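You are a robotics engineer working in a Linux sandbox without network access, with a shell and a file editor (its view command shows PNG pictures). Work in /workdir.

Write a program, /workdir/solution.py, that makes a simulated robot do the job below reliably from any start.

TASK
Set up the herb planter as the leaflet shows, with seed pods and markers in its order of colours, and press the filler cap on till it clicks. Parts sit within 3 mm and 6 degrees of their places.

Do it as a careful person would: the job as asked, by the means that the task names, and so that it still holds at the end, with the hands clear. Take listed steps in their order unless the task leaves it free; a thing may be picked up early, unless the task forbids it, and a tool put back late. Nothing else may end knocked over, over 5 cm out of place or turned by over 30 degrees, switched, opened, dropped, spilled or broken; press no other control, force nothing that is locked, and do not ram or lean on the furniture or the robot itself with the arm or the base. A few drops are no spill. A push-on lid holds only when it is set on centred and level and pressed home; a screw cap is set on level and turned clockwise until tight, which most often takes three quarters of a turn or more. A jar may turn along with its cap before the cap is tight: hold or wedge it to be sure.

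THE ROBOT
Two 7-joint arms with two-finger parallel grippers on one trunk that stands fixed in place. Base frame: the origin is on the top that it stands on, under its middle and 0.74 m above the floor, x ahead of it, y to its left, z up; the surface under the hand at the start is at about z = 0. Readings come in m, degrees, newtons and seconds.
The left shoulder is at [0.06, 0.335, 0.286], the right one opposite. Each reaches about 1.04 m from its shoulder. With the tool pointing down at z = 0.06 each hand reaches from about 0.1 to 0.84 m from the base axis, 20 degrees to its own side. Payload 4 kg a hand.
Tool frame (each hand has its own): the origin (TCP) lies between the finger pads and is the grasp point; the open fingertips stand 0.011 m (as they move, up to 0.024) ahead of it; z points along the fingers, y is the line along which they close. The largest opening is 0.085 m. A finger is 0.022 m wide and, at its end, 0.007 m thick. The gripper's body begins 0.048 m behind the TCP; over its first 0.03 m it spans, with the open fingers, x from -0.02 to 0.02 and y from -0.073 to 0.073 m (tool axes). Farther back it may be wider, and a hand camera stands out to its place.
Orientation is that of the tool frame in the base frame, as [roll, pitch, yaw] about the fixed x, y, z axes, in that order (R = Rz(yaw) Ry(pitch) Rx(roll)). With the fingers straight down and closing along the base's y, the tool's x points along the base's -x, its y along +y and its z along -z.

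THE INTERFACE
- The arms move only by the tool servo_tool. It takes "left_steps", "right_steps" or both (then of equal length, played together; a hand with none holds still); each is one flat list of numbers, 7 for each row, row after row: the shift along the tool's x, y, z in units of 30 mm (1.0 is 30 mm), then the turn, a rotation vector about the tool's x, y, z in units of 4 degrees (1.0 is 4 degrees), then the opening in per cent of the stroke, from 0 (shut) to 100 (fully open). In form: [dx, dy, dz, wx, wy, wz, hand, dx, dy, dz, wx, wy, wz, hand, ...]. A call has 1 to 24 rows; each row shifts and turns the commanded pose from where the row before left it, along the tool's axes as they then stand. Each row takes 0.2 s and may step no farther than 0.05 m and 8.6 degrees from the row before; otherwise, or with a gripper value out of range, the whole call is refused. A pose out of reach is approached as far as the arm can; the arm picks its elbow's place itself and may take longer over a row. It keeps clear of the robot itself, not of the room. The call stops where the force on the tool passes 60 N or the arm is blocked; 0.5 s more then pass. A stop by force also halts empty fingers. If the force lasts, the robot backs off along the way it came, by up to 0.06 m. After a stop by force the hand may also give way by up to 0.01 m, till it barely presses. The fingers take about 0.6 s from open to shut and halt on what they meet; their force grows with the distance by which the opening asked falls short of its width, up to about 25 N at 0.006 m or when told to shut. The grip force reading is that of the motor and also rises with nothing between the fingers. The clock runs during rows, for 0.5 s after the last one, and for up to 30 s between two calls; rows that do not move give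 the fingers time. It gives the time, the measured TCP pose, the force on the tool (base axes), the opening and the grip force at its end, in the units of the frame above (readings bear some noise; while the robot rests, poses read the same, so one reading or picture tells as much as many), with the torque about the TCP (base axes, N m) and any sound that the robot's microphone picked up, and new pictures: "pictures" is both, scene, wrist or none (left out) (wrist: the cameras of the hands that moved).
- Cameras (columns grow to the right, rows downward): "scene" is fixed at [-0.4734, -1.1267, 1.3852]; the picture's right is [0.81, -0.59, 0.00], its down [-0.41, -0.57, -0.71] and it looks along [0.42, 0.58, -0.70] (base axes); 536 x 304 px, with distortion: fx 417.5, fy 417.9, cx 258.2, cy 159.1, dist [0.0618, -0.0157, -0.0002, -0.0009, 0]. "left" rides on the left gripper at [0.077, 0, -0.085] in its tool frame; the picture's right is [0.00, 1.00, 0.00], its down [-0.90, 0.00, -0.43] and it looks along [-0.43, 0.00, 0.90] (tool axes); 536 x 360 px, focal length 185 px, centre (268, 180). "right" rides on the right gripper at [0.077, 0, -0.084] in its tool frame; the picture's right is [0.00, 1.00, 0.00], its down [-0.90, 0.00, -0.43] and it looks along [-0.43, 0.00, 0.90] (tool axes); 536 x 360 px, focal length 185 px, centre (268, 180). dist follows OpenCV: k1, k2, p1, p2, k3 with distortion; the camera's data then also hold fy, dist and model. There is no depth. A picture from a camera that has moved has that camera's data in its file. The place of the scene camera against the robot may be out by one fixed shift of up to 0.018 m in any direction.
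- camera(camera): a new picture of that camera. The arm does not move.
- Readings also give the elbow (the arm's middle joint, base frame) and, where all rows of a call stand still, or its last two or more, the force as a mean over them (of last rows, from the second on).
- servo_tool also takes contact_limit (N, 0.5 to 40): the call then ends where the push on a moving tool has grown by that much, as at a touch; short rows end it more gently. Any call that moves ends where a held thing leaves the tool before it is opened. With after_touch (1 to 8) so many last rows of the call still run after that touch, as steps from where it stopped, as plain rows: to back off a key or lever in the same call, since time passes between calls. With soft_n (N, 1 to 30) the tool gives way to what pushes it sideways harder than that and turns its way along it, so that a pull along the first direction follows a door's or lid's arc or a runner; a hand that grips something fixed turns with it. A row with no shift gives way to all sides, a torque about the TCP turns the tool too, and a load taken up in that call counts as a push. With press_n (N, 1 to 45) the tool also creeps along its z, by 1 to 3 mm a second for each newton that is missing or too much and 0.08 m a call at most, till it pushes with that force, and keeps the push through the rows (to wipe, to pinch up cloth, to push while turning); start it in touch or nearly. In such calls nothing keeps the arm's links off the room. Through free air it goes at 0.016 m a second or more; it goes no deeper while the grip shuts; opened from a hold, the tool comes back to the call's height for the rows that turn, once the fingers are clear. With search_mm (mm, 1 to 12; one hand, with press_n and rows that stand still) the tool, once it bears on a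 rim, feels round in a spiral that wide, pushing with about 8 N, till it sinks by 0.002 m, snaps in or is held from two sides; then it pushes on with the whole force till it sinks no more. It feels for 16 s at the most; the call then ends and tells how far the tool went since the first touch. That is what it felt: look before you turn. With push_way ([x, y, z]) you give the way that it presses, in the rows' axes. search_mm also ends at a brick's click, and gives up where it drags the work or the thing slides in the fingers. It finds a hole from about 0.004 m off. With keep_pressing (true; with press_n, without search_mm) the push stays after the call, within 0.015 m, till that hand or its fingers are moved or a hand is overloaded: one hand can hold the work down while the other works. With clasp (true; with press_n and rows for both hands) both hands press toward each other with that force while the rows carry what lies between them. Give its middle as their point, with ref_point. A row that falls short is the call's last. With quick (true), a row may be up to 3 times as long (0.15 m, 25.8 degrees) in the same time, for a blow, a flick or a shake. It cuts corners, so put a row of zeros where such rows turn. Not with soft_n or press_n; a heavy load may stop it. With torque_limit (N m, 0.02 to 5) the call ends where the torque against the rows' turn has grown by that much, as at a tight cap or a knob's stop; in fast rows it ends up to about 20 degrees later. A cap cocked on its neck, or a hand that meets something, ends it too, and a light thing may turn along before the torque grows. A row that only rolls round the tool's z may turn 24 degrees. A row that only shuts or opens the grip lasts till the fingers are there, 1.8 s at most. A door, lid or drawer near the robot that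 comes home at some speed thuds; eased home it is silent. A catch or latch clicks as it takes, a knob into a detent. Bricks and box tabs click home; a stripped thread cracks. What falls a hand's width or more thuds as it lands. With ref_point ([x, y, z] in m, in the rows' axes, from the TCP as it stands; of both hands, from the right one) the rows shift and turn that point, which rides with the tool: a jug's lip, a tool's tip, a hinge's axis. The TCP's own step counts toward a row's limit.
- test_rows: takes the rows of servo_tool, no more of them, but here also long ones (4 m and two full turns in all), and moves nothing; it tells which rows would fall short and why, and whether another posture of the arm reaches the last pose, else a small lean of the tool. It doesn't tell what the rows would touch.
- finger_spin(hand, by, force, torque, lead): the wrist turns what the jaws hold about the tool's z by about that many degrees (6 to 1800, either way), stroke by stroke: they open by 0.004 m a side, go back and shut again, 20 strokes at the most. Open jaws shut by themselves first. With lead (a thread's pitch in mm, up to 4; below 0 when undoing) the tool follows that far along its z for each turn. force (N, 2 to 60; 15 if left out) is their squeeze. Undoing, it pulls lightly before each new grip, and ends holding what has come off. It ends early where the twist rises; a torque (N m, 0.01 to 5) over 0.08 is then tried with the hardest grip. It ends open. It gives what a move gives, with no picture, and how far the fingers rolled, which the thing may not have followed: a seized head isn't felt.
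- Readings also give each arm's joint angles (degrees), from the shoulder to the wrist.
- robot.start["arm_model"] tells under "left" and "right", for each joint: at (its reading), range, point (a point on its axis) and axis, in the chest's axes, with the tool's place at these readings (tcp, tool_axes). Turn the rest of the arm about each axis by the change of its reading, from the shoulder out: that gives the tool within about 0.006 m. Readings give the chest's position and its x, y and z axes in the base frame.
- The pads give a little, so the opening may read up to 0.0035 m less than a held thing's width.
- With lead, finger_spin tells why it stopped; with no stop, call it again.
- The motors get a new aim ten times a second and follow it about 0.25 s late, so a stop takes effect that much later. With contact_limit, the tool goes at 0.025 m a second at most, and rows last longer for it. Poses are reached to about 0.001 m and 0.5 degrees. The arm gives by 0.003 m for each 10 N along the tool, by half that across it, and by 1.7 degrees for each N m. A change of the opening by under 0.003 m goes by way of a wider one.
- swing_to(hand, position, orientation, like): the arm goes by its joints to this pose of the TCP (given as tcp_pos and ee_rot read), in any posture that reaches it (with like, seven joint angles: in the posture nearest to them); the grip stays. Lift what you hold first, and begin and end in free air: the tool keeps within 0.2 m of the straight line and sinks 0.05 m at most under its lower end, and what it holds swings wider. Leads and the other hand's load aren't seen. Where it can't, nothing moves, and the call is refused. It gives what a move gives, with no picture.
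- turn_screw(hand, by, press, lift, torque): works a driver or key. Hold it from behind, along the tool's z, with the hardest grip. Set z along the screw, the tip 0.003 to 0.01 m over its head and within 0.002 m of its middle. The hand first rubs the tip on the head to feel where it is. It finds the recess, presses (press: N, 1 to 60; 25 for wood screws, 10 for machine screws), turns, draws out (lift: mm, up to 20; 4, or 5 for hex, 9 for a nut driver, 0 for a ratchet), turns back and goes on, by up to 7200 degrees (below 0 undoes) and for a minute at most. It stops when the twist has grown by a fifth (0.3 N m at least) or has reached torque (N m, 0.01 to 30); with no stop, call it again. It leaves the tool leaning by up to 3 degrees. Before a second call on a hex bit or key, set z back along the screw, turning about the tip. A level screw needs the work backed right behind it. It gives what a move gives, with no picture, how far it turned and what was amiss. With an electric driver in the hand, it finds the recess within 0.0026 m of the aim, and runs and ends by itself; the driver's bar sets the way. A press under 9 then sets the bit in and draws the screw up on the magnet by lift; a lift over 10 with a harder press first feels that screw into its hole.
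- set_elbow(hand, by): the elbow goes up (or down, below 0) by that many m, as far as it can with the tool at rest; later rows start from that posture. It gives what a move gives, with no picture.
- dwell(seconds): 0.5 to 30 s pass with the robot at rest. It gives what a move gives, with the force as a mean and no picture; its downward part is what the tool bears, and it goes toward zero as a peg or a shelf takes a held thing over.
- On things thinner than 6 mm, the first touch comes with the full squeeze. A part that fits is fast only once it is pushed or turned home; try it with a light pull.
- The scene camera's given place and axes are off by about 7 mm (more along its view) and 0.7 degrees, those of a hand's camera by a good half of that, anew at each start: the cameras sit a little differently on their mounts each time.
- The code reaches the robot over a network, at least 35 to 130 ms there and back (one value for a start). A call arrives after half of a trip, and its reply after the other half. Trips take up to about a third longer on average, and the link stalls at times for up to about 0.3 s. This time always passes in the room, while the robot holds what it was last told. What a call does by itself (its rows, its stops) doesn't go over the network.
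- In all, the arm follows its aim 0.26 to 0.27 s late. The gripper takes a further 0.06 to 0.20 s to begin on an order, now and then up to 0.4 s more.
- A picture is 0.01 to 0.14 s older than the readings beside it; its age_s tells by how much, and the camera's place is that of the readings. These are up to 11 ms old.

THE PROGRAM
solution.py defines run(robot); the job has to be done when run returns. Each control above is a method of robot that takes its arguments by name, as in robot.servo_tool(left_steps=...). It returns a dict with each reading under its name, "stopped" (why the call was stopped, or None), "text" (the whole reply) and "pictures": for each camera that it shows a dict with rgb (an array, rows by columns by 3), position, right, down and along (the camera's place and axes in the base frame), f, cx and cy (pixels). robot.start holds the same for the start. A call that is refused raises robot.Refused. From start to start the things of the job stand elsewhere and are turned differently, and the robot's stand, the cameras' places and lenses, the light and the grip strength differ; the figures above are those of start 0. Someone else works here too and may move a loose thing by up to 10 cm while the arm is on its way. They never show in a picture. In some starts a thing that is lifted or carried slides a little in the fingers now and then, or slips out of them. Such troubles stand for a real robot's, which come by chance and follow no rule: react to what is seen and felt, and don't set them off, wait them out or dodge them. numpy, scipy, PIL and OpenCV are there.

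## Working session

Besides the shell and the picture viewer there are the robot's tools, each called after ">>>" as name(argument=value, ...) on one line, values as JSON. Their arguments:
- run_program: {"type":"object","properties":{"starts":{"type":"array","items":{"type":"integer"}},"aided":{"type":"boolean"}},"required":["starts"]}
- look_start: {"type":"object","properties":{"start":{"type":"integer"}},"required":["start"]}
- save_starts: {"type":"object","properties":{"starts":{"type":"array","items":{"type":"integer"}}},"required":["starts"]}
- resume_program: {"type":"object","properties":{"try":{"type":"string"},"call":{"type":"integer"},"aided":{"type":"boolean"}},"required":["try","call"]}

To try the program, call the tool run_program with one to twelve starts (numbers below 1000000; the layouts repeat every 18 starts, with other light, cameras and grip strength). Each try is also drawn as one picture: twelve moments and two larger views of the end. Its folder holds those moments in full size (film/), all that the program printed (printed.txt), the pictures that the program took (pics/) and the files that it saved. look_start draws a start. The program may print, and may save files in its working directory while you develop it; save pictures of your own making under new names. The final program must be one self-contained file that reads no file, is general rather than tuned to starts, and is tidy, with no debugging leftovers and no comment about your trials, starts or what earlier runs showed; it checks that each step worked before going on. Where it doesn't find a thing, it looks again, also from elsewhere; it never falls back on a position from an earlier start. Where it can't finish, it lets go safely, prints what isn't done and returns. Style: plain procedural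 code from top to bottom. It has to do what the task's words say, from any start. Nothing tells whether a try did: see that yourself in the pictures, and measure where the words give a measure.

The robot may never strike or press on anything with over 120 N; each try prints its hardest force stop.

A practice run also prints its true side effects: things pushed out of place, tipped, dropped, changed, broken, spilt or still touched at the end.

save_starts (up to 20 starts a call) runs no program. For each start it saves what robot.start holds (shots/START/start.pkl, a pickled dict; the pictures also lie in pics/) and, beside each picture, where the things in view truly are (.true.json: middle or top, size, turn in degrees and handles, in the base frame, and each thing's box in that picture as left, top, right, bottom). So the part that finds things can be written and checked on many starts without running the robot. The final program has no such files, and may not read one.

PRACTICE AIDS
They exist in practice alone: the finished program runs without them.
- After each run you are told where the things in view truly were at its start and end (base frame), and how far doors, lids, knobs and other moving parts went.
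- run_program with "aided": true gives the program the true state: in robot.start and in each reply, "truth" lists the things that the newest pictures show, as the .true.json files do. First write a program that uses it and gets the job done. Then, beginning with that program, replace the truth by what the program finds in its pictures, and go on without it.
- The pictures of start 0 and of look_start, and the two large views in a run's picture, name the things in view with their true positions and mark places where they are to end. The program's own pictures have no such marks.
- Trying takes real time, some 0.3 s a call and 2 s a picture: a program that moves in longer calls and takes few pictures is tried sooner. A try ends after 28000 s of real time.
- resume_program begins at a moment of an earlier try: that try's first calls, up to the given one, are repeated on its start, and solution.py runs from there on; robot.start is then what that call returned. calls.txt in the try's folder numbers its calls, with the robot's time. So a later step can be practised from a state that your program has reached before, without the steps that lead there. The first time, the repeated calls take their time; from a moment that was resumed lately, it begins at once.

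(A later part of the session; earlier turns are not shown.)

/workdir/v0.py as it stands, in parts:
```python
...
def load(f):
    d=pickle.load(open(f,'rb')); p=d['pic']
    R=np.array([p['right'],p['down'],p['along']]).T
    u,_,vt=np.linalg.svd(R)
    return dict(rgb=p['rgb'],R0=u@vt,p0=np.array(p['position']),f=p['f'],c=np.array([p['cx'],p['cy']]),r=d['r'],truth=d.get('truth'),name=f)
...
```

```bash
cd /workdir && cut -c1-230 runs/009_start0/printed.txt | sed 's/; the commanded pose now.*//' | head -250
```

```text
right 4.8 n 17 err [-1.  -1.2 -1.6] [0.  0.  0.1] sw 4 psi 271 q7 95.2 F [-0.2, 0.1, -0.2] w 0.0851 z 0.2984  
-4.875809233925851
left 7.0 n 8 err [1.3 0.4 1.2] [-0.2 -0.   0.2] sw -1 psi 300 q7 -118.2 F [0.6, 0.4, -0.5] w 0.0851 z 0.2512  
swing [ 69.  18.  88. 113. -19.  67. -93.] [68.9, 17.7, 87.1, 113.2, -19.1, 67.1, -94.2] 11.2 [-0.1 -0.2 -0.5]
PICK [0.3017, 0.2261]
left 12.8 n 5 err [-2.8  1.7  0.4] [-0.4  0.1  0.2] sw -18 psi 292 q7 -86.5 F [-0.2, 0.6, 0.8] w 0.0354 z 0.1704  
left 14.0 n 3 err [-1.6  1.7  1.7] [-0.3  0.1  0.2] sw -23 psi 293 q7 -58.2 F [0.7, 0.1, 1.0] w 0.0354 z 0.0721  
left 15.2 n 3 err [0.1 1.3 0.6] [-0.4  0.1  0.2] sw -21 psi 293 q7 -47.4 F [-0.6, -0.1, 0.2] w 0.0354 z 0.0410  
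   trim [0.1 1.3 0.6]
left 16.0 n 1 err [0.6 1.  0.8] [-0.4 -0.   0.2] sw -21 psi 293 q7 -47.6 F [-0.6, 0.7, 0.4] w 0.0354 z 0.0412  
   trim [ 0.5 -0.3  0.8]
left 16.8 n 1 err [1.  0.8 0.7] [-0.4 -0.   0.2] sw -21 psi 293 q7 -47.6 F [-0.1, 0.4, -0.7] w 0.0354 z 0.0411  
   trim [ 0.4 -0.2  0.7]
left 17.6 n 1 err [1.4 0.6 0.8] [-0.4 -0.   0.2] sw -21 psi 293 q7 -47.6 F [-0.1, 0.0, 0.2] w 0.0354 z 0.0412  
   trim [ 0.4 -0.2  0.8]
left 18.4 n 1 err [0.1 0.1 0.5] [-0.4 -0.   0.2] sw -21 psi 293 q7 -47.5 F [-0.1, 0.0, 1.5] w 0.0354 z 0.0409  
left 19.5 n 1 err [0.9 0.9 0.9] [-0.4 -0.   0.2] sw -22 psi 293 q7 -47.5 F [0.7, -0.1, -0.1] w 0.0082 z 0.0413  
left 20.7 n 3 err [0.5 0.6 1.5] [-0.4 -0.   0.3] sw -22 psi 292 q7 -55.0 F [-0.6, -1.3, -0.9] w 0.0082 z 0.0619  
left 22.1 n 3 err [ 3.  -1.2  1. ] [-0.4 -0.   0.2] sw -15 psi 292 q7 -91.6 F [-0.5, 0.1, -0.7] w 0.0082 z 0.1910  
left 23.5 n 4 err [ 3.3 -1.3  0.9] [-0.4 -0.   0.2] sw -15 psi 292 q7 -91.6 F [0.4, 0.2, -1.9] w 0.0082 z 0.1909  
PUT deck
left 26.8 n 13 err [-1.1 -0.2  0.4] [-0.   0.3  0. ] sw -20 psi 235 q7 -33.2 F [0.0, 0.2, -1.8] w 0.0082 z 0.1904  
left 27.7 n 2 err [2.  1.7 2.4] [-0.1  0.3 -0.1] sw -22 psi 234 q7 -27.5 F [-0.8, 0.3, -0.8] w 0.0082 z 0.1208  
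left 29.2 n 4 err [1.  0.2 0.8] [-0.1  0.3 -0.1] sw -21 psi 234 q7 -26.6 F [-1.4, 0.2, -1.5] w 0.0082 z 0.1042  
   trim [1.  0.2 0.8]
left 30.0 n 1 err [0.6 0.2 1.3] [-0.1  0.3 -0.1] sw -22 psi 235 q7 -26.8 F [0.2, 0.4, -1.9] w 0.0082 z 0.1047  
   trim [-0.4  0.   1.3]
left 30.8 n 1 err [0.2 0.1 1.3] [-0.1  0.3 -0.1] sw -21 psi 235 q7 -26.8 F [0.8, -0.1, -2.1] w 0.0082 z 0.1047  
   trim [-0.4 -0.1  1.3]
left 31.6 n 1 err [0.2 1.  0.9] [-0.1  0.3 -0.1] sw -22 psi 234 q7 -26.6 F [0.4, -0.1, -0.9] w 0.0082 z 0.1043  
   trim [0.  0.9 0.9]
left 32.3 n 1 err [0.1 0.5 0.9] [-0.1  0.3 -0.1] sw -22 psi 235 q7 -26.8 F [0.9, 0.5, -1.8] w 0.0082 z 0.1043  
left 33.9 n 7 err [ 0.4  0.3 12.3] [-0.5  0.2  0. ] sw -21 psi 234 q7 -25.9 F [0.9, -0.1, -1.7] w 0.0082 z 0.0977 stopped in row 5 (left hand): the force on the tool changed by as much as was asked
   dz [ 0.2        -0.7         4.28602094]
left 35.3 n 4 err [-0.1  0.1  0.1] [0.2 0.2 0. ] sw -21 psi 234 q7 -26.2 F [0.4, 1.9, 0.2] w 0.0082 z 0.0978  
left 36.5 n 1 err [-0.7 -0.6 -0.6] [0.2 0.2 0. ] sw -21 psi 235 q7 -26.2 F [-0.9, 0.6, 0.5] w 0.0306 z 0.0971  
left 37.6 n 3 err [-1.4  0.1  0.4] [0.1 0.2 0. ] sw -21 psi 234 q7 -28.8 F [-0.6, 0.6, 1.2] w 0.0306 z 0.1281  
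left 38.4 n 1 err [-1.1 -0.3  0.9] [0.3 0.2 0. ] sw -20 psi 235 q7 -32.2 F [0.2, 0.1, -0.9] w 0.0306 z 0.1709  
PICK [0.508, 0.266]
left 41.6 n 12 err [ 0.4 -0.3  0.7] [0.1 0.3 0.3] sw -38 psi 278 q7 -62.6 F [-0.1, 0.9, -0.2] w 0.0499 z 0.1707  
left 42.8 n 3 err [ 3.4 -0.8  0.4] [-0.   0.6  0.3] sw -39 psi 279 q7 -55.0 F [-0.2, -0.3, -0.1] w 0.0499 z 0.0632  
left 44.1 n 4 err [1.3 0.9 2. ] [-0.   0.6  0.3] sw -37 psi 279 q7 -52.5 F [0.3, -0.9, 1.7] w 0.0499 z 0.0348  
   trim [1.3 0.9 2. ]
left 44.9 n 1 err [ 1.6 -0.2  2.2] [-0.1  0.6  0.3] sw -37 psi 279 q7 -52.6 F [0.5, 0.5, -0.7] w 0.0499 z 0.0350  
   trim [ 0.3 -1.1  2.2]
left 45.7 n 1 err [ 1.9 -1.2  2.2] [-0.1  0.6  0.3] sw -37 psi 279 q7 -52.6 F [0.1, 0.3, 0.2] w 0.0499 z 0.0350  
   trim [ 0.3 -1.   2.2]
left 46.5 n 1 err [ 1.6 -0.3  2.1] [-0.1  0.6  0.3] sw -37 psi 279 q7 -52.3 F [-1.1, 0.6, -0.2] w 0.0499 z 0.0349  
   trim [-0.3  0.9  2.1]
left 47.3 n 1 err [ 0.9 -0.2  2.2] [-0.1  0.6  0.3] sw -37 psi 279 q7 -52.4 F [0.7, 0.2, 0.3] w 0.0499 z 0.0350  
left 48.5 n 1 err [ 0.7 -0.2  1.3] [-0.1  0.6  0.3] sw -37 psi 279 q7 -52.3 F [0.4, 0.3, 1.0] w 0.028 z 0.0341  
left 49.7 n 3 err [ 0.6 -0.2  1.7] [-0.1  0.6  0.3] sw -37 psi 279 q7 -54.3 F [-0.8, 0.2, 0.0] w 0.028 z 0.0545  
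left 51.0 n 4 err [-2.4 -1.4  1. ] [-0.1  0.6  0.4] sw -37 psi 279 q7 -64.1 F [0.6, 0.4, 0.1] w 0.028 z 0.1910  
left 52.4 n 4 err [-2.2 -1.2  0. ] [-0.1  0.6  0.3] sw -38 psi 279 q7 -64.0 F [0.0, 0.2, 0.2] w 0.028 z 0.1900  
PUT cap
left 55.0 n 9 err [-3.4 -0.9  1.7] [-0.1  0.4  0.4] sw -46 psi 326 q7 -112.0 F [0.0, 0.1, -0.9] w 0.0274 z 0.1917  
left 56.0 n 2 err [-2.3 -0.5 -0.9] [-0.1  0.4  0.4] sw -44 psi 326 q7 -108.3 F [0.0, 0.1, 0.5] w 0.0274 z 0.1139  
left 57.4 n 4 err [-1.7  0.3 -0.6] [-0.1  0.5  0.4] sw -46 psi 326 q7 -107.0 F [0.0, 0.7, 0.2] w 0.0274 z 0.0992  
   trim [-1.7  0.3 -0.6]
left 58.2 n 1 err [-1.6 -0.7 -0.8] [-0.1  0.5  0.4] sw -46 psi 326 q7 -107.1 F [0.9, -0.4, 0.1] w 0.0274 z 0.0990  
   trim [ 0.1 -1.  -0.8]
left 59.0 n 1 err [-0.9 -0.8 -2.1] [-0.1  0.4  0.4] sw -46 psi 325 q7 -106.9 F [-0.8, -0.2, -0.3] w 0.0274 z 0.0977  
   trim [ 0.6 -0.1 -2.1]
left 59.7 n 1 err [-0.3 -1.1 -2. ] [-0.1  0.4  0.4] sw -46 psi 325 q7 -106.9 F [-0.2, -0.2, -1.1] w 0.0274 z 0.0978  
   trim [ 0.6 -0.3 -2. ]
left 60.5 n 1 err [-0.7 -0.7 -1.7] [-0.1  0.4  0.4] sw -46 psi 326 q7 -106.8 F [0.4, -0.5, 0.3] w 0.0274 z 0.0981  
left 61.9 n 6 err [-1.1  0.2 11. ] [-0.1  0.5  0.4] sw -46 psi 326 q7 -106.6 F [0.2, 0.0, -0.5] w 0.0274 z 0.0938 stopped in row 4 (left hand): the force on the tool changed by as much as was asked
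   dz [-0.78314595  1.30692468  2.96665527]
left 63.2 n 4 err [-0.2 -0.5  0. ] [-0.1 -0.  -0. ] sw -45 psi 326 q7 -106.7 F [2.3, 1.1, 0.2] w 0.0274 z 0.0938  
left 65.0 n 6 err [ 0.  -0.9 -0.3] [-0.1 -0.2 -0. ] sw -46 psi 326 q7 -106.6 F [0.7, 2.1, 7.1] w 0.0274 z 0.0935  
left 66.8 n 6 err [ 0.2  0.3 -1. ] [0. 0. 0.] sw -45 psi 326 q7 -106.6 F [-0.7, 3.0, 15.0] w 0.0274 z 0.0925  {'heard': 'snap'}
left 68.6 n 6 err [0.1 0.  0. ] [0. 0. 0.] sw -45 psi 326 q7 -106.5 F [-1.6, 3.3, 19.1] w 0.0274 z 0.0925  
left 70.4 n 6 err [ 0.1 -0.8 -3.6] [ 0.  -0.2 -0.1] sw -45 psi 326 q7 -106.5 F [-4.1, 6.0, 27.9] w 0.0274 z 0.0889  
left 72.0 n 1 err [ 0.  -0.1  0.3] [0. 0. 0.] sw -45 psi 326 q7 -106.6 F [-0.2, -0.3, 0.9] w 0.0405 z 0.0892  
left 73.4 n 4 err [ -0.9   0.3 -13.6] [ 0.2  0.2 -0.1] sw -45 psi 326 q7 -107.7 F [-0.5, 0.7, 0.0] w 0.0405 z 0.1053  
left 74.6 n 2 err [ 2.6 -2.5  1.1] [ 0.  -0.1  0. ] sw -45 psi 325 q7 -111.7 F [0.2, -0.8, -0.1] w 0.0405 z 0.1711  
PICK [0.336, 0.494]
left 78.6 n 13 err [1.5 0.2 0.6] [-0.3 -0.   0.2] sw -26 psi 239 q7 -26.7 F [0.0, 0.0, 0.1] w 0.0405 z 0.1706  
left 79.6 n 2 err [-1.  -0.3  0.8] [-0.  -0.1 -0.2] sw -27 psi 239 q7 -18.4 F [0.3, 0.0, 0.5] w 0.0405 z 0.1152  
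left 81.2 n 4 err [-1.  -2.2  0.4] [-0.  -0.1 -0.2] sw -27 psi 240 q7 -13.2 F [-0.3, 0.8, 0.3] w 0.0405 z 0.0848  
   trim [-1.  -2.2  0.4]
left 82.7 n 1 err [-1.  -1.1  0.5] [-0.1 -0.1 -0.2] sw -27 psi 239 q7 -12.9 F [0.9, 0.7, -0.8] w 0.0405 z 0.0849  
   trim [0.  1.1 0.5]
left 83.5 n 1 err [-0.9  0.   0.6] [-0.1 -0.1 -0.2] sw -27 psi 239 q7 -12.9 F [-0.5, -0.3, -0.1] w 0.0405 z 0.0850  
   trim [0.1 1.1 0.6]
left 84.3 n 1 err [-1.3  0.1  0.5] [-0.1 -0.1 -0.2] sw -27 psi 239 q7 -12.9 F [-1.1, 0.1, 0.0] w 0.0405 z 0.0849  
   trim [-0.4  0.1  0.5]
left 85.1 n 1 err [-0.6 -0.6  0.5] [-0.1 -0.1 -0.2] sw -27 psi 239 q7 -13.1 F [0.5, 0.3, 0.0] w 0.0405 z 0.0849  
left 86.3 n 1 err [-0.7 -0.6  0.4] [-0.1 -0.1 -0.2] sw -27 psi 239 q7 -13.1 F [-0.3, -0.6, 0.9] w 0.0139 z 0.0848  
left 87.4 n 3 err [-1.2 -0.2  1.2] [-0.1 -0.1 -0.2] sw -26 psi 239 q7 -16.8 F [-0.2, -0.3, 0.4] w 0.0139 z 0.1056  
left 88.4 n 2 err [-3.1  0.7 -0.1] [-0.1  0.  -0.2] sw -23 psi 239 q7 -30.5 F [-0.2, 0.3, 0.4] w 0.0139 z 0.1899  
left 89.8 n 4 err [-3.   0.4  0.3] [-0.1 -0.1 -0.2] sw -23 psi 239 q7 -30.6 F [0.2, -0.2, -0.5] w 0.0139 z 0.1903  
PUT gauge
left 93.2 n 10 err [1.3 1.3 1.3] [ 0.2  0.1 -0. ] sw -39 psi 313 q7 -94.6 F [0.5, 0.5, 0.5] w 0.0139 z 0.1913  
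left 94.7 n 1 err [-0.3 -0.5  0.6] [ 0.2  0.1 -0. ] sw -39 psi 313 q7 -93.0 F [-0.3, 0.0, 0.1] w 0.0139 z 0.1680  
left 96.2 n 4 err [ 0.4  0.  -0.7] [ 0.2  0.1 -0. ] sw -40 psi 313 q7 -91.6 F [-0.1, 0.1, -0.4] w 0.0139 z 0.1517  
   trim [ 0.4  0.  -0.7]
left 97.0 n 1 err [-0.1  0.8 -0.7] [ 0.2  0.1 -0. ] sw -39 psi 313 q7 -91.6 F [-0.7, -0.2, -0.5] w 0.0139 z 0.1517  
   trim [-0.5  0.8 -0.7]
left 97.8 n 1 err [ 0.1 -0.2 -0.4] [ 0.2  0.1 -0. ] sw -39 psi 313 q7 -91.8 F [0.2, 0.7, -0.5] w 0.0139 z 0.1520  
   trim [ 0.2 -1.  -0.4]
left 98.5 n 1 err [-0.4 -0.2 -0. ] [ 0.2  0.1 -0. ] sw -39 psi 313 q7 -91.7 F [-0.9, -0.8, -0.4] w 0.0139 z 0.1524  
   trim [-0.4  0.  -0. ]
left 99.3 n 1 err [-0.6 -0.3 -0.2] [ 0.2  0.1 -0. ] sw -39 psi 313 q7 -91.7 F [0.3, 0.3, -1.4] w 0.0139 z 0.1522  
left 103.7 n 21 err [-0.9  0.4  9.2] [ 0.2  0.1 -0. ] sw -39 psi 313 q7 -86.5 F [0.5, 0.1, 0.0] w 0.0139 z 0.0996 stopped in row 19 (left hand): the force on the tool changed by as much as was asked
   dz [-0.5166212   0.60248555  1.17551857]
left 105.1 n 4 err [ 0.  -0.3  0. ] [0. 0. 0.] sw -40 psi 313 q7 -86.5 F [-0.9, 1.0, 0.7] w 0.0139 z 0.0996  
left 106.1 n 1 err [ 0.  -0.3 -0.1] [0. 0. 0.] sw -40 psi 313 q7 -86.5 F [-0.3, -0.7, 0.8] w 0.0246 z 0.0995  
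left 107.5 n 4 err [ 0.8 -0.6  1. ] [0. 0. 0.] sw -39 psi 313 q7 -89.6 F [-0.2, -0.7, -0.1] w 0.0246 z 0.1306  
left 108.3 n 1 err [ 0.2 -2.   0.5] [-0.1 -0.1  0. ] sw -39 psi 313 q7 -93.7 F [0.8, -0.3, 0.6] w 0.0246 z 0.1705  
left 110.7 n 9 err [-2.   0.9  0.4] [-0.3 -0.2 -0.2] sw -34 psi 287 q7 -79.4 F [-0.5, -0.4, 0.0] w 0.0246 z 0.3304  
PICK [0.149, 0.023]
right 115.3 n 20 err [-0.9 -0.3 -3.6] [0.1 0.  0.1] sw -7 psi 284 q7 96.7 F [0.5, 1.4, 0.0] w 0.0699 z 0.1664  
right 117.1 n 2 err [ 0.9 -1.1 -3.5] [-0.2  0.1  0.2] sw -8 psi 284 q7 93.3 F [0.7, -0.4, 0.7] w 0.0706 z 0.0991  
right 118.5 n 4 err [-0.7 -1.  -2.4] [-0.1  0.1  0.2] sw -8 psi 284 q7 91.2 F [0.2, 0.8, -0.3] w 0.0699 z 0.0702  
   trim [-0.7 -1.  -2.4]
right 119.3 n 1 err [-0.8 -1.2 -2.2] [-0.2  0.1  0.2] sw -8 psi 284 q7 91.3 F [0.1, 0.1, -0.4] w 0.0699 z 0.0704  
   trim [-0.1 -0.2 -2.2]
right 121.0 n 1 err [-0.4 -1.2 -1.1] [-0.3  0.1  0.1] sw -8 psi 285 q7 91.5 F [-0.6, 0.1, 2.7] w 0.0412 z 0.0715  
right 122.2 n 3 err [ 0.8 -1.1 -2. ] [-0.3 -0.   0.1] sw -8 psi 284 q7 92.3 F [-0.3, 0.1, -0.2] w 0.0412 z 0.0906  
right 123.4 n 3 err [ 0.7  0.5 -4.2] [ 0.1 -0.2  0.1] sw -7 psi 284 q7 97.3 F [-0.2, 0.3, 0.3] w 0.0412 z 0.1858  
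right 124.8 n 4 err [ 0.5  0.3 -4.9] [ 0.1 -0.2  0.1] sw -7 psi 284 q7 97.2 F [0.2, 0.1, -0.2] w 0.0412 z 0.1851  
PUT cup
right 127.9 n 12 err [-0.4 -1.2 -1.9] [-0.  -0.1  0. ] sw 2 psi 212 q7 35.6 F [0.1, -1.0, -0.6] w 0.0412 z 0.1881  
right 128.8 n 1 err [-0.7 -3.6 -0.2] [-0.   0.  -0.1] sw 2 psi 212 q7 36.0 F [0.6, 0.5, 0.3] w 0.0412 z 0.1554  
right 130.1 n 3 err [ 0.6 -2.8 -1.9] [-0.  -0.1 -0.1] sw 2 psi 212 q7 36.1 F [-0.4, -0.7, -0.6] w 0.0412 z 0.1387  
   trim [ 0.6 -2.8 -1.9]
right 130.9 n 1 err [ 1.1 -1.8 -2. ] [-0.  -0.1 -0.1] sw 2 psi 212 q7 35.8 F [-0.3, 0.0, 0.0] w 0.0412 z 0.1386  
   trim [ 0.6  1.  -2. ]
right 131.7 n 1 err [ 0.9 -1.5 -1.9] [-0.   0.  -0.1] sw 3 psi 212 q7 35.8 F [-0.3, -0.1, 0.1] w 0.0412 z 0.1387  
   trim [-0.2  0.3 -1.9]
right 132.4 n 1 err [ 0.8 -1.2 -1.9] [-0.   0.  -0.1] sw 3 psi 212 q7 35.8 F [0.1, 0.1, -0.1] w 0.0412 z 0.1387  
   trim [-0.1  0.3 -1.9]
right 133.2 n 1 err [ 0.6 -0.9 -2. ] [-0.   0.  -0.1] sw 3 psi 212 q7 35.8 F [0.2, -0.7, 0.3] w 0.0412 z 0.1386  
right 137.6 n 20 err [ 1.1 -1.2  8.1] [-0.   0.  -0.1] sw 3 psi 212 q7 36.0 F [0.5, -0.3, 0.0] w 0.0412 z 0.0907 stopped in row 19 (right hand): the force on the tool changed by as much as was asked
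   dz [ 0.36390546 -0.00945143  0.07871044]
right 139.0 n 4 err [ 0.  -0.1  0. ] [0. 0. 0.] sw 3 psi 212 q7 36.0 F [-0.5, -0.1, 0.5] w 0.0412 z 0.0907  
right 140.2 n 1 err [-0.1 -0.1 -0.1] [0. 0. 0.] sw 3 psi 212 q7 36.0 F [0.0, 0.1, -0.5] w 0.0498 z 0.0906  
right 141.6 n 4 err [-0.2 -0.8  0.4] [0. 0. 0.] sw 2 psi 212 q7 35.6 F [0.0, 0.0, 0.8] w 0.0498 z 0.1211  
right 142.5 n 2 err [-0.4 -1.3 -0.2] [0. 0. 0.] sw 1 psi 212 q7 35.0 F [-0.2, -0.6, 0.0] w 0.0498 z 0.1698  
PICK [0.333, -0.338]
right 145.1 n 9 err [-2.2  0.2 -1.4] [-0.1 -0.2  0.3] sw 1 psi 271 q7 94.9 F [0.8, -0.2, 0.3] w 0.0598 z 0.1686  
right 146.3 n 2 err [-2.3  0.2 -0.9] [-0.  -0.   0.3] sw 4 psi 271 q7 101.1 F [0.3, 0.1, 0.2] w 0.0598 z 0.1193  
right 147.7 n 4 err [-2.6 -1.1 -1.7] [-0.  -0.   0.3] sw 5 psi 272 q7 105.0 F [0.5, -0.3, 0.6] w 0.0598 z 0.0885  
   trim [-2.6 -1.1 -1.7]
right 148.4 n 1 err [-2.6 -0.1 -1.5] [-0.1 -0.   0.3] sw 4 psi 271 q7 104.6 F [0.1, -0.8, 0.1] w 0.0598 z 0.0887  
   trim [ 0.   1.  -1.5]
right 149.2 n 1 err [-1.8  0.2 -0.4] [-0.1 -0.   0.3] sw 4 psi 271 q7 104.6 F [-0.2, -0.3, 0.3] w 0.0598 z 0.0898  
   trim [ 0.8  0.3 -0.4]
right 150.0 n 1 err [-1.2  0.5 -0.6] [-0.1 -0.   0.3] sw 4 psi 271 q7 104.6 F [0.2, -0.4, -0.8] w 0.0598 z 0.0896  
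   trim [ 0.6  0.3 -0.6]
right 150.8 n 1 err [-2.1  0.7  0.3] [-0.1 -0.   0.3] sw 4 psi 271 q7 104.5 F [0.0, -0.8, 0.2] w 0.0598 z 0.0905  
right 152.2 n 1 err [-2.3  0.3  0.3] [-0.1 -0.   0.3] sw 4 psi 271 q7 104.6 F [0.4, 0.5, -0.6] w 0.0 z 0.0905  
right 153.3 n 3 err [-2.2 -0.6 -0.3] [-0.2 -0.   0.3] sw 4 psi 272 q7 102.1 F [0.4, -0.8, 0.6] w 0.0 z 0.1099  
right 154.3 n 2 err [-1.4  1.1  0.8] [-0.3 -0.   0.3] sw 0 psi 271 q7 93.8 F [0.4, -0.2, 0.8] w 0.0 z 0.1908  
right 155.7 n 4 err [-1.2  1.   0.3] [-0.1 -0.   0.3] sw 1 psi 271 q7 93.8 F [-0.4, 0.4, -0.5] w 0.0 z 0.1903  
PUT pod
right 158.9 n 9 err [1.2 0.9 1.8] [-0.   0.2  0.1] sw 1 psi 212 q7 34.2 F [0.6, 0.3, 0.0] w 0.0 z 0.1918  
right 160.4 n 1 err [0.6 1.3 2.2] [-0.   0.2  0.1] sw 1 psi 212 q7 34.1 F [0.9, -1.3, -0.4] w 0.0 z 0.1799  
right 161.9 n 4 err [-1.   1.   2.2] [0.1 0.2 0.1] sw 1 psi 212 q7 34.0 F [0.0, -0.3, 0.2] w 0.0 z 0.1649  
   trim [-1.   1.   2.2]
right 162.7 n 1 err [-0.3  0.6  2. ] [0.1 0.2 0.1] sw 0 psi 212 q7 34.2 F [0.0, -0.4, 0.0] w 0.0 z 0.1647  
   trim [ 0.8 -0.4  2. ]
right 163.5 n 1 err [-0.4  0.8  2. ] [-0.   0.2  0.1] sw 1 psi 212 q7 34.1 F [0.0, -0.3, -0.3] w 0.0 z 0.1647  
   trim [-0.1  0.2  2. ]
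right 168.6 n 23 err [-0.  -0.7 -0.8] [0.1 0.2 0.1] sw 0 psi 212 q7 34.3 F [-0.5, -0.1, -0.8] w 0.0 z 0.0939  
   dz [ 0.26390546 -1.30945143 -8.80780349]
right 170.0 n 4 err [-0.1 -0.7 -0.4] [-0.   0.2  0.1] sw 0 psi 212 q7 34.2 F [0.7, -1.2, -0.4] w 0.0 z 0.0943  
right 175.6 n 1 err [-0.3 -0.9 -0.7] [0.1 0.2 0.1] sw 0 psi 212 q7 34.2 F [0.5, 0.4, -0.2] w 0.048 z 0.0940  
right 177.0 n 4 err [-0.5  0.1  0.1] [0.1 0.2 0.1] sw -0 psi 212 q7 33.9 F [-0.9, -0.8, -0.3] w 0.048 z 0.1248  
right 178.0 n 2 err [-1.6 -0.3 -0.9] [-0.   0.2  0.1] sw -0 psi 212 q7 33.4 F [0.3, 0.2, 0.2] w 0.048 z 0.1691  
PICK [0.269, 0.323]
right 179.9 n 6 err [-1.8  1.1 -3.4] [-0.4 -0.1  0.3] sw -0 psi 196 q7 17.2 F [-1.0, 0.4, -0.9] w 0.0299 z 0.1666  
right 180.9 n 2 err [1.7 2.7 1.8] [-0.3 -0.   0.3] sw -0 psi 196 q7 17.5 F [-0.1, -0.1, 1.1] w 0.0299 z 0.0911  
right 182.3 n 4 err [ 0.8  1.6 -0.8] [-0.3 -0.   0.3] sw -1 psi 196 q7 17.5 F [1.4, -0.3, -0.1] w 0.0299 z 0.0585  
   trim [ 0.8  1.6 -0.8]
right 183.1 n 1 err [ 0.9  1.6 -0.7] [-0.3 -0.   0.3] sw 1 psi 196 q7 17.4 F [0.4, 0.6, -0.2] w 0.0299 z 0.0586  
   trim [ 0.1  0.  -0.7]
right 184.3 n 1 err [ 1.   1.6 -0.6] [-0.3 -0.   0.3] sw 1 psi 196 q7 17.4 F [-0.1, 0.3, -0.5] w 0.004 z 0.0587  
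right 185.5 n 3 err [ 0.1 -0.1 -1.3] [-0.3  0.1  0.3] sw -1 psi 196 q7 17.4 F [0.1, -0.4, 0.0] w 0.004 z 0.0780  
right 186.7 n 3 err [-1.9  0.4  1.6] [-0.1  0.1  0.3] sw -4 psi 196 q7 17.0 F [-0.4, 0.7, -0.7] w 0.004 z 0.1916  
right 188.1 n 4 err [-2.1  0.2  1.2] [-0.1 -0.   0.3] sw -2 psi 196 q7 16.9 F [0.6, -0.4, 0.0] w 0.004 z 0.1912  
right 191.1 n 12 err [ 0.3  0.4 -1.7] [-0.1 -0.   0.3] sw -12 psi 305 q7 117.1 F [-0.5, 0.5, 0.9] w 0.004 z 0.2383  
left 192.7 n 5 err [-1.3  1.2  0.9] [-0.7 -0.1  0.3] sw -20 psi 236 q7 -39.0 F [-0.1, -0.3, -0.4] w 0.0246 z 0.2809  
left 194.3 n 4 err [-0.5 -3.1 -1.6] [-0.3  0.3  0.1] sw -18 psi 223 q7 -30.2 F [0.3, 0.2, -0.1] w 0.0246 z 0.2484  
right 197.2 n 11 err [-1.1  0.1 -0.5] [-0.  -0.2  0. ] sw 2 psi 215 q7 37.0 F [-0.8, -0.3, -0.1] w 0.004 z 0.2395  
right 200.0 n 11 err [-1.4 -1.4 -1.4] [-0.2 -0.1  0.4] sw -10 psi 312 q7 121.8 F [-0.6, -0.4, 0.1] w 0.004 z 0.1386  
right 203.0 n 11 err [-0.9 -0.   0.9] [-0.   0.1  0.3] sw 1 psi 222 q7 44.3 F [-0.7, 0.7, 0.0] w 0.004 z 0.2009  
left 204.4 n 4 err [ 0.4 -0.4 -0.7] [-0.5  0.1  0. ] sw -21 psi 237 q7 -39.1 F [0.2, -1.9, 0.4] w 0.0246 z 0.2793  
left 205.9 n 5 err [ 0.5 -0.8  0.3] [-0.5  0.  -0.2] sw -33 psi 287 q7 -80.8 F [0.4, -0.1, -0.2] w 0.0246 z 0.3303  
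PUT marker
right 207.1 n 3 err [-0.1  2.8 -0.6] [-0.1 -0.1  0.2] sw -0 psi 207 q7 28.4 F [0.0, -0.9, -0.5] w 0.004 z 0.1894  
right 207.9 n 1 err [ 1.   0.9 -1.9] [0.  0.  0.3] sw 1 psi 207 q7 29.7 F [-0.4, 0.2, -0.2] w 0.004 z 0.1454  
right 209.2 n 3 err [-0.6  0.3 -0.9] [-0.   0.1  0.2] sw 1 psi 208 q7 29.5 F [0.0, -1.0, -0.5] w 0.004 z 0.1314  
   trim [-0.6  0.3 -0.9]
right 210.1 n 1 err [-0.4 -0.  -0.8] [-0.   0.1  0.3] sw -0 psi 208 q7 29.6 F [-0.1, -0.9, -0.3] w 0.004 z 0.1315  
   trim [ 0.3 -0.3 -0.8]
right 210.9 n 1 err [-0.1 -0.1 -0.1] [-0.   0.1  0.2] sw 0 psi 208 q7 29.6 F [-0.2, 0.8, 0.3] w 0.004 z 0.1322  
   trim [ 0.3 -0.1 -0.1]
right 213.0 n 9 err [-0.4  0.3  8.5] [-0.   0.1  0.2] sw 1 psi 208 q7 29.6 F [0.4, 0.2, 1.2] w 0.004 z 0.1158 stopped in row 8 (right hand): the force on the tool changed by as much as was asked
   dz [-0.0362229   0.29561729  0.4806293 ]
right 214.4 n 4 err [0.1 0.  0. ] [ 0.  -0.1 -0. ] sw 1 psi 208 q7 29.6 F [0.1, -0.9, 1.2] w 0.004 z 0.1158  
right 215.6 n 1 err [-0.6 -0.8 -0.1] [0. 0. 0.] sw 1 psi 208 q7 29.5 F [-0.2, -0.7, 1.1] w 0.012 z 0.1157  
right 216.8 n 3 err [ 0.8 -1.5  0.4] [0. 0. 0.] sw -0 psi 208 q7 29.4 F [-0.8, 0.2, -0.4] w 0.012 z 0.1462  
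right 217.5 n 1 err [-0.4 -1.7  0.5] [-0.1 -0.   0. ] sw 0 psi 207 q7 29.1 F [0.4, -0.4, 0.1] w 0.012 z 0.1705  
PICK [0.504, -0.511]
right 221.0 n 14 err [-2.2 -3.4  1.7] [-0.1  0.1  0. ] sw 7 psi 293 q7 120.4 F [0.0, 0.4, 0.1] w 0.0756 z 0.1717  
right 222.2 n 3 err [0.7 0.6 2.5] [ 0.1 -0.1  0. ] sw 7 psi 292 q7 122.5 F [0.5, -0.3, 0.2] w 0.0756 z 0.0740  
right 223.6 n 4 err [ 0.4 -1.1  1.5] [ 0.  -0.1  0.1] sw 7 psi 292 q7 123.2 F [0.4, 0.2, 0.4] w 0.0756 z 0.0430  
   trim [ 0.4 -1.1  1.5]
right 224.4 n 1 err [ 1.4 -1.3  2.9] [-0.1 -0.2 -0. ] sw 6 psi 292 q7 123.0 F [-0.2, 0.0, 0.4] w 0.0756 z 0.0444  
   trim [ 1.  -0.2  2.9]
right 225.2 n 1 err [ 0.6 -0.3  1.7] [ 0.  -0.1  0.1] sw 7 psi 292 q7 123.0 F [0.0, 1.1, 0.1] w 0.0756 z 0.0432  
   trim [-0.8  1.   1.7]
right 226.0 n 1 err [0.9 0.  1.8] [ 0.  -0.1  0.1] sw 7 psi 292 q7 123.0 F [0.2, 0.3, -0.4] w 0.0756 z 0.0433  
   trim [0.3 0.3 1.8]
right 226.8 n 1 err [1.1 0.4 1.7] [ 0.  -0.1  0.1] sw 7 psi 292 q7 123.0 F [0.5, -0.2, -0.5] w 0.0756 z 0.0432  
right 228.4 n 1 err [1.1 0.4 1.7] [-0.1 -0.1  0.1] sw 7 psi 292 q7 123.0 F [0.4, -0.1, -0.2] w 0.0477 z 0.0432  
right 229.6 n 3 err [0.1 0.4 1.8] [-0.1 -0.2  0.1] sw 7 psi 292 q7 122.3 F [-0.3, -0.8, -1.0] w 0.0477 z 0.0633  
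right 230.8 n 3 err [-3.7 -0.3  0.1] [-0.1 -0.2  0.1] sw 6 psi 292 q7 119.9 F [0.1, -0.5, 0.1] w 0.0477 z 0.1901  
right 232.2 n 4 err [-3.7 -0.3  0.1] [ 0.  -0.1  0.1] sw 6 psi 292 q7 119.9 F [-0.5, 0.8, -0.1] w 0.0477 z 0.1901  
PUT dome
right 236.2 n 13 err [-0.  -3.9  1.7] [ 0.1 -0.2 -0.1] sw -5 psi 257 q7 73.8 F [0.4, -0.3, 0.1] w 0.0477 z 0.1917  
right 237.7 n 1 err [ 0.4 -5.7  3.3] [ 0.1 -0.1  0. ] sw -5 psi 257 q7 73.4 F [1.1, 0.0, 0.1] w 0.0477 z 0.1543  
right 239.2 n 4 err [-0.8  3.7 -2.1] [ 0.1 -0.1 -0.1] sw -6 psi 257 q7 72.4 F [-0.2, 0.3, 0.3] w 0.0477 z 0.1339  
   trim [-0.8  3.7 -2.1]
right 240.0 n 1 err [-0.2  3.9 -3.2] [ 0.1 -0.1  0. ] sw -5 psi 257 q7 72.7 F [-0.9, 1.4, 0.0] w 0.0477 z 0.1328  
   trim [ 0.7  0.2 -3.2]
right 240.9 n 1 err [-0.8 -0.   1. ] [0. 0. 0.] sw -6 psi 257 q7 72.6 F [0.4, -0.6, 0.1] w 0.0477 z 0.1338  
   trim [-0.8 -0.  -2.2]
right 241.7 n 1 err [-1.6  0.1 -0.2] [-0.  -0.1  0. ] sw -6 psi 257 q7 72.5 F [-0.1, -0.5, 0.1] w 0.0477 z 0.1326  
   trim [-0.7  0.1 -3.4]
right 242.5 n 1 err [-0.4  0.4  0. ] [0. 0. 0.] sw -5 psi 257 q7 72.7 F [-0.2, 0.4, -0.4] w 0.0477 z 0.1328  
right 245.0 n 13 err [-0.4  1.  14.4] [-0.  -0.1  0. ] sw -5 psi 257 q7 73.2 F [0.7, -0.8, 0.5] w 0.0477 z 0.1112 stopped in row 10 (right hand): the force on the tool changed by as much as was asked
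   dz [1.16390546 0.89054857 3.18601339]
right 246.4 n 4 err [-0.1  0.1  0. ] [ 0.   0.1 -0. ] sw -5 psi 257 q7 73.2 F [-0.7, 0.4, -0.4] w 0.0477 z 0.1112  
right 247.3 n 1 err [-0.1  0.1 -0.1] [ 0.   0.1 -0. ] sw -5 psi 257 q7 73.2 F [-0.2, -0.5, 0.1] w 0.0539 z 0.1111  
right 248.7 n 4 err [-0.4 -0.3  0.7] [ 0.   0.1 -0. ] sw -5 psi 257 q7 73.4 F [-0.4, 0.4, -1.0] w 0.0539 z 0.1419  
right 249.5 n 1 err [-0.5  1.9  1.6] [-0.1  0.1 -0. ] sw -5 psi 257 q7 73.4 F [0.3, 0.2, -0.2] w 0.0539 z 0.1716  
right 251.5 n 6 err [-1.1 -0.8 -0.4] [-0.4 -0.1 -0.3] sw -10 psi 315 q7 125.9 F [0.4, -0.1, -0.5] w 0.0851 z 0.1996  
right 252.3 n 1 err [-1.1 -0.3 -0.7] [-0.2 -0.1 -0.1] sw -11 psi 314 q7 125.6 F [0.0, -1.0, 1.1] w 0.0851 z 0.1993  
right 253.5 n 3 err [-1.3  0.3  1.5] [-0.3 -0.2 -0. ] sw -15 psi 329 q7 139.5 F [0.2, 0.3, -1.0] w 0.0851 z 0.1715  
right 254.3 n 1 err [-1.3  0.1  1.2] [-0.2 -0.3  0.1] sw -15 psi 329 q7 139.5 F [-0.1, -0.3, 0.0] w 0.0851 z 0.1712  
right 256.1 n 6 err [ 0.2  2.2 -0.5] [-0.4 -0.1  0.1] sw -4 psi 278 q7 94.2 F [-0.3, 0.2, 0.1] w 0.0851 z 0.1995  
right 256.9 n 1 err [ 0.5  2.1 -0.3] [-0.4 -0.1  0.1] sw -4 psi 278 q7 94.2 F [1.1, 0.4, -0.4] w 0.0851 z 0.1997  
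right 260.0 n 12 err [ 0.2 -0.7 -0.1] [0. 0. 0.] sw -0 psi 228 q7 49.4 F [-0.1, 0.6, -0.9] w 0.0851 z 0.1799  
right 260.8 n 1 err [ 0.2 -0.4  0.3] [-0.1  0.1 -0.1] sw -1 psi 228 q7 49.4 F [-0.1, 1.0, 0.4] w 0.0851 z 0.1803  
right 262.1 n 3 err [0.4 0.  0.5] [-0.1  0.3  0.1] sw 1 psi 211 q7 32.9 F [0.9, -0.4, -0.1] w 0.0851 z 0.1805  
right 262.9 n 1 err [ 0.2 -0.1  0.2] [-0.1  0.2  0. ] sw 1 psi 211 q7 32.8 F [0.2, -0.1, -0.7] w 0.0851 z 0.1802  
right 265.1 n 8 err [-0.2 -0.8 -0.7] [ 0.2  0.1 -0.2] sw -2 psi 272 q7 89.7 F [0.4, 0.6, 0.5] w 0.0851 z 0.1593  
```

View /workdir/runs/009_start0/film.png

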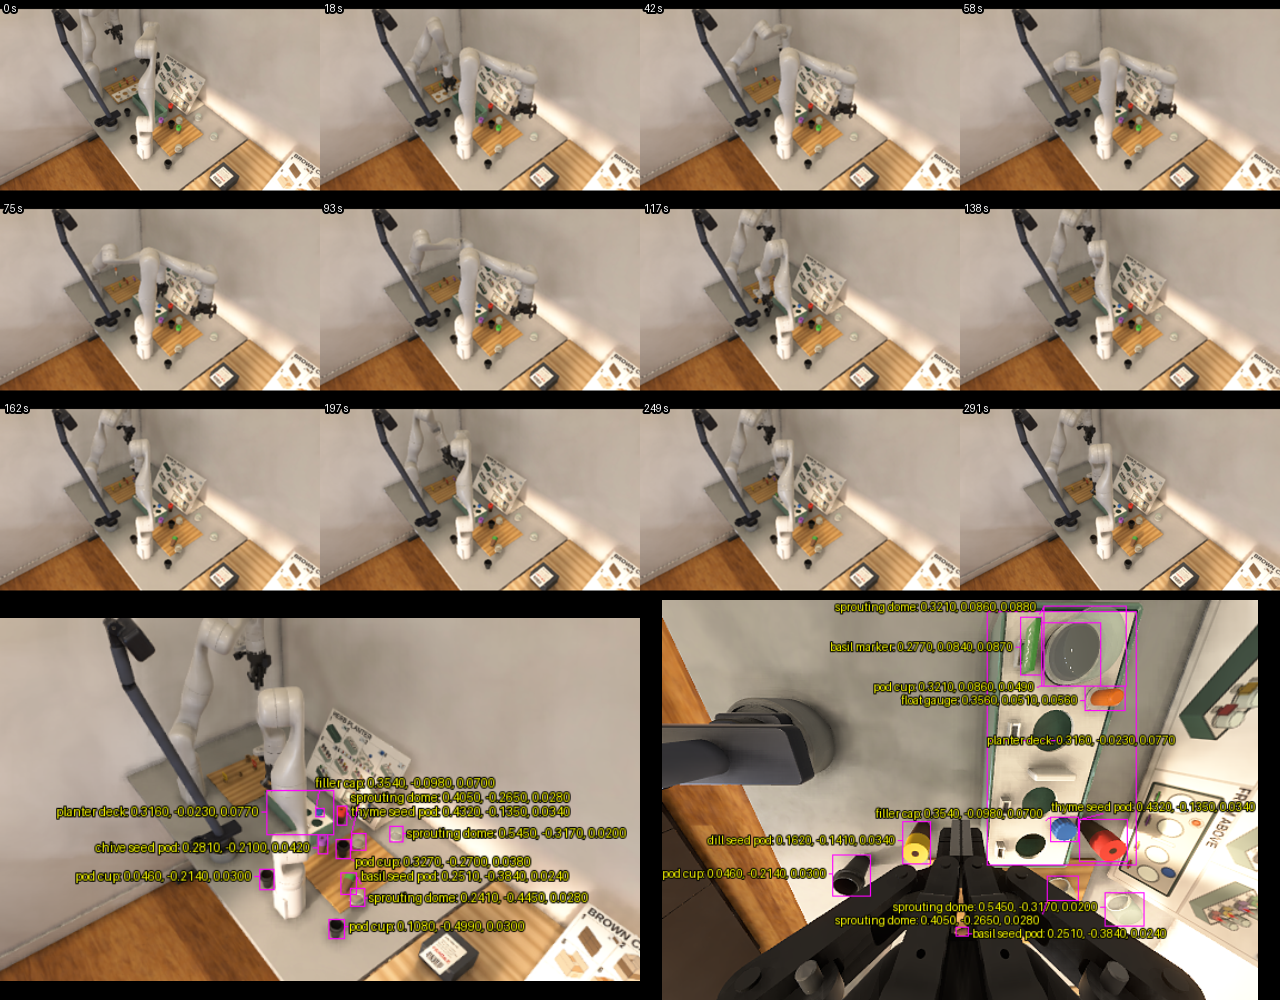

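```bash
cd /workdir && ls runs/009_start0 runs/009_start0/film runs/009_start0/pics | head -120; python3 - <<'E'
import pickle,glob
L=[]
for f in glob.glob('runs/009_start0/*.pkl'):
    d=pickle.load(open(f,'rb'));L.append((d['r']['t'],f,d))
for t,f,d in sorted(L,key=lambda x:x[0]):
    tr=d['truth'] or []
    b=[x for x in tr if 'basil seed' in str(x)]
    print(t,f.split('/')[-1],len(tr),b)
E
sed -n 1,400p runs/009_start0/calls.txt | sed -n 105,135p | cut -c1-200
```

```text
runs/009_start0:
L_done_cap.pkl
L_done_deck.pkl
L_done_gauge.pkl
L_hold_deck.pkl
L_over_cap.pkl
L_over_deck.pkl
L_over_gauge.pkl
L_side0.pkl
L_side1.pkl
L_side2.pkl
R_done_cup.pkl
R_done_dome.pkl
R_done_marker.pkl
R_done_pod.pkl
R_end0.pkl
R_end1.pkl
R_end2.pkl
R_end3.pkl
R_end4.pkl
R_end5.pkl
R_end6.pkl
R_end7.pkl
R_end8.pkl
R_hold_marker.pkl
R_over_cup.pkl
R_over_dome.pkl
R_over_marker.pkl
R_over_pod.pkl
calls.txt
film
film.png
pics
printed.txt
solution.py

runs/009_start0/film:
00_0s.png
01_18s.png
02_42s.png
03_58s.png
04_75s.png
05_93s.png
06_117s.png
07_138s.png
08_162s.png
09_197s.png
10_249s.png
11_291s.png

runs/009_start0/pics:
000_left.json
000_left.png
000_right.json
000_right.png
000_scene.json
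000_scene.png
019_left.json
019_left.png
022_left.json
022_left.png
035_left.json
035_left.png
052_left.json
052_left.png
071_left.json
071_left.png
088_left.json
088_left.png
101_left.json
101_left.png
116_right.json
116_right.png
129_right.json
129_right.png
145_right.json
145_right.png
156_right.json
156_right.png
166_right.json
166_right.png
170_left.json
170_left.png
173_left.json
173_left.png
175_left.json
175_left.png
182_right.json
182_right.png
191_right.json
191_right.png
207_right.json
207_right.png
219_right.json
219_right.png
222_right.json
222_right.png
225_right.json
225_right.png
228_right.json
228_right.png
231_right.json
231_right.png
235_right.json
235_right.png
238_right.json
238_right.png
241_right.json
241_right.png
244_right.json
244_right.png
247_right.json
247_right.png
23.5 L_hold_deck.pkl 16 [{'name': 'basil seed pod', 'centre': [0.333, -0.338, 0.042], 'size': [0.035, 0.035, 0.068], 'yaw': 68.0, 'tilt': 0, 'foot_top_z': [0.008, 0.076]}]
27.7 L_over_deck.pkl 16 [{'name': 'basil seed pod', 'centre': [0.333, -0.338, 0.042], 'size': [0.035, 0.035, 0.068], 'yaw': 68.0, 'tilt': 0, 'foot_top_z': [0.008, 0.076]}]
38.4 L_done_deck.pkl 16 [{'name': 'basil seed pod', 'centre': [0.333, -0.338, 0.042], 'size': [0.035, 0.035, 0.068], 'yaw': 68.0, 'tilt': 0, 'foot_top_z': [0.008, 0.076]}]
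56.0 L_over_cap.pkl 16 [{'name': 'basil seed pod', 'centre': [0.333, -0.338, 0.042], 'size': [0.035, 0.035, 0.068], 'yaw': 68.0, 'tilt': 0, 'foot_top_z': [0.008, 0.076]}]
74.6 L_done_cap.pkl 16 [{'name': 'basil seed pod', 'centre': [0.333, -0.338, 0.042], 'size': [0.035, 0.035, 0.068], 'yaw': 68.0, 'tilt': 0, 'foot_top_z': [0.008, 0.076]}]
94.7 L_over_gauge.pkl 16 [{'name': 'basil seed pod', 'centre': [0.333, -0.338, 0.042], 'size': [0.035, 0.035, 0.068], 'yaw': 68.0, 'tilt': 0, 'foot_top_z': [0.008, 0.076]}]
108.3 L_done_gauge.pkl 16 [{'name': 'basil seed pod', 'centre': [0.333, -0.338, 0.042], 'size': [0.035, 0.035, 0.068], 'yaw': 68.0, 'tilt': 0, 'foot_top_z': [0.008, 0.076]}]
128.8 R_over_cup.pkl 16 [{'name': 'basil seed pod', 'centre': [0.333, -0.338, 0.042], 'size': [0.035, 0.035, 0.068], 'yaw': 68.0, 'tilt': 0, 'foot_top_z': [0.008, 0.076]}]
142.5 R_done_cup.pkl 16 [{'name': 'basil seed pod', 'centre': [0.333, -0.338, 0.042], 'size': [0.035, 0.035, 0.068], 'yaw': 68.0, 'tilt': 0, 'foot_top_z': [0.008, 0.076]}]
160.4 R_over_pod.pkl 16 [{'name': 'basil seed pod', 'centre': [0.251, -0.384, 0.024], 'size': [0.035, 0.035, 0.068], 'yaw': 109.0, 'tilt': 83, 'foot_top_z': [-0.004, 0.053]}]
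178.0 R_done_pod.pkl 16 [{'name': 'basil seed pod', 'centre': [0.251, -0.384, 0.024], 'size': [0.035, 0.035, 0.068], 'yaw': 109.0, 'tilt': 83, 'foot_top_z': [-0.004, 0.053]}]
188.1 R_hold_marker.pkl 16 [{'name': 'basil seed pod', 'centre': [0.251, -0.384, 0.024], 'size': [0.035, 0.035, 0.068], 'yaw': 109.0, 'tilt': 83, 'foot_top_z': [-0.004, 0.053]}]
194.3 L_side0.pkl 16 [{'name': 'basil seed pod', 'centre': [0.251, -0.384, 0.024], 'size': [0.035, 0.035, 0.068], 'yaw': 109.0, 'tilt': 83, 'foot_top_z': [-0.004, 0.053]}]
197.2 L_side1.pkl 16 [{'name': 'basil seed pod', 'centre': [0.251, -0.384, 0.024], 'size': [0.035, 0.035, 0.068], 'yaw': 109.0, 'tilt': 83, 'foot_top_z': [-0.004, 0.053]}]
200.0 L_side2.pkl 16 [{'name': 'basil seed pod', 'centre': [0.251, -0.384, 0.024], 'size': [0.035, 0.035, 0.068], 'yaw': 109.0, 'tilt': 83, 'foot_top_z': [-0.004, 0.053]}]
207.9 R_over_marker.pkl 16 [{'name': 'basil seed pod', 'centre': [0.251, -0.384, 0.024], 'size': [0.035, 0.035, 0.068], 'yaw': 109.0, 'tilt': 83, 'foot_top_z': [-0.004, 0.053]}]
217.5 R_done_marker.pkl 16 [{'name': 'basil seed pod', 'centre': [0.251, -0.384, 0.024], 'size': [0.035, 0.035, 0.068], 'yaw': 109.0, 'tilt': 83, 'foot_top_z': [-0.004, 0.053]}]
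237.7 R_over_dome.pkl 16 [{'name': 'basil seed pod', 'centre': [0.251, -0.384, 0.024], 'size': [0.035, 0.035, 0.068], 'yaw': 109.0, 'tilt': 83, 'foot_top_z': [-0.004, 0.053]}]
249.5 R_done_dome.pkl 16 [{'name': 'basil seed pod', 'centre': [0.251, -0.384, 0.024], 'size': [0.035, 0.035, 0.068], 'yaw': 109.0, 'tilt': 83, 'foot_top_z': [-0.004, 0.053]}]
252.3 R_end0.pkl 16 [{'name': 'basil seed pod', 'centre': [0.251, -0.384, 0.024], 'size': [0.035, 0.035, 0.068], 'yaw': 109.0, 'tilt': 83, 'foot_top_z': [-0.004, 0.053]}]
254.3 R_end1.pkl 16 [{'name': 'basil seed pod', 'centre': [0.251, -0.384, 0.024], 'size': [0.035, 0.035, 0.068], 'yaw': 109.0, 'tilt': 83, 'foot_top_z': [-0.004, 0.053]}]
256.9 R_end2.pkl 16 [{'name': 'basil seed pod', 'centre': [0.251, -0.384, 0.024], 'size': [0.035, 0.035, 0.068], 'yaw': 109.0, 'tilt': 83, 'foot_top_z': [-0.004, 0.053]}]
260.8 R_end3.pkl 16 [{'name': 'basil seed pod', 'centre': [0.251, -0.384, 0.024], 'size': [0.035, 0.035, 0.068], 'yaw': 109.0, 'tilt': 83, 'foot_top_z': [-0.004, 0.053]}]
262.9 R_end4.pkl 16 [{'name': 'basil seed pod', 'centre': [0.251, -0.384, 0.024], 'size': [0.035, 0.035, 0.068], 'yaw': 109.0, 'tilt': 83, 'foot_top_z': [-0.004, 0.053]}]
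265.9 R_end5.pkl 16 [{'name': 'basil seed pod', 'centre': [0.251, -0.384, 0.024], 'size': [0.035, 0.035, 0.068], 'yaw': 109.0, 'tilt': 83, 'foot_top_z': [-0.004, 0.053]}]
270.2 R_end6.pkl 16 [{'name': 'basil seed pod', 'centre': [0.251, -0.384, 0.024], 'size': [0.035, 0.035, 0.068], 'yaw': 109.0, 'tilt': 83, 'foot_top_z': [-0.004, 0.053]}]
272.2 R_end7.pkl 16 [{'name': 'basil seed pod', 'centre': [0.251, -0.384, 0.024], 'size': [0.035, 0.035, 0.068], 'yaw': 109.0, 'tilt': 83, 'foot_top_z': [-0.004, 0.053]}]
275.5 R_end8.pkl 16 [{'name': 'basil seed pod', 'centre': [0.251, -0.384, 0.024], 'size': [0.035, 0.035, 0.068], 'yaw': 109.0, 'tilt': 83, 'foot_top_z': [-0.004, 0.053]}]
105 142.5 s servo_tool
106 142.6 s camera
107 145.1 s servo_tool
108 146.3 s servo_tool
109 147.7 s servo_tool
110 148.4 s servo_tool
111 149.2 s servo_tool
112 150.0 s servo_tool
113 150.8 s servo_tool
114 152.2 s servo_tool
115 153.3 s servo_tool
116 154.3 s servo_tool
117 155.7 s servo_tool
118 158.9 s servo_tool
119 160.4 s servo_tool
120 160.5 s camera
121 161.9 s servo_tool
122 162.7 s servo_tool
123 163.5 s servo_tool
124 168.6 s servo_tool
125 170.0 s servo_tool
126 175.6 s servo_tool
127 177.0 s servo_tool
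128 178.0 s servo_tool
129 178.1 s camera
130 179.9 s servo_tool
131 180.9 s servo_tool
132 182.3 s servo_tool
133 183.1 s servo_tool
134 184.3 s servo_tool
135 185.5 s servo_tool
```

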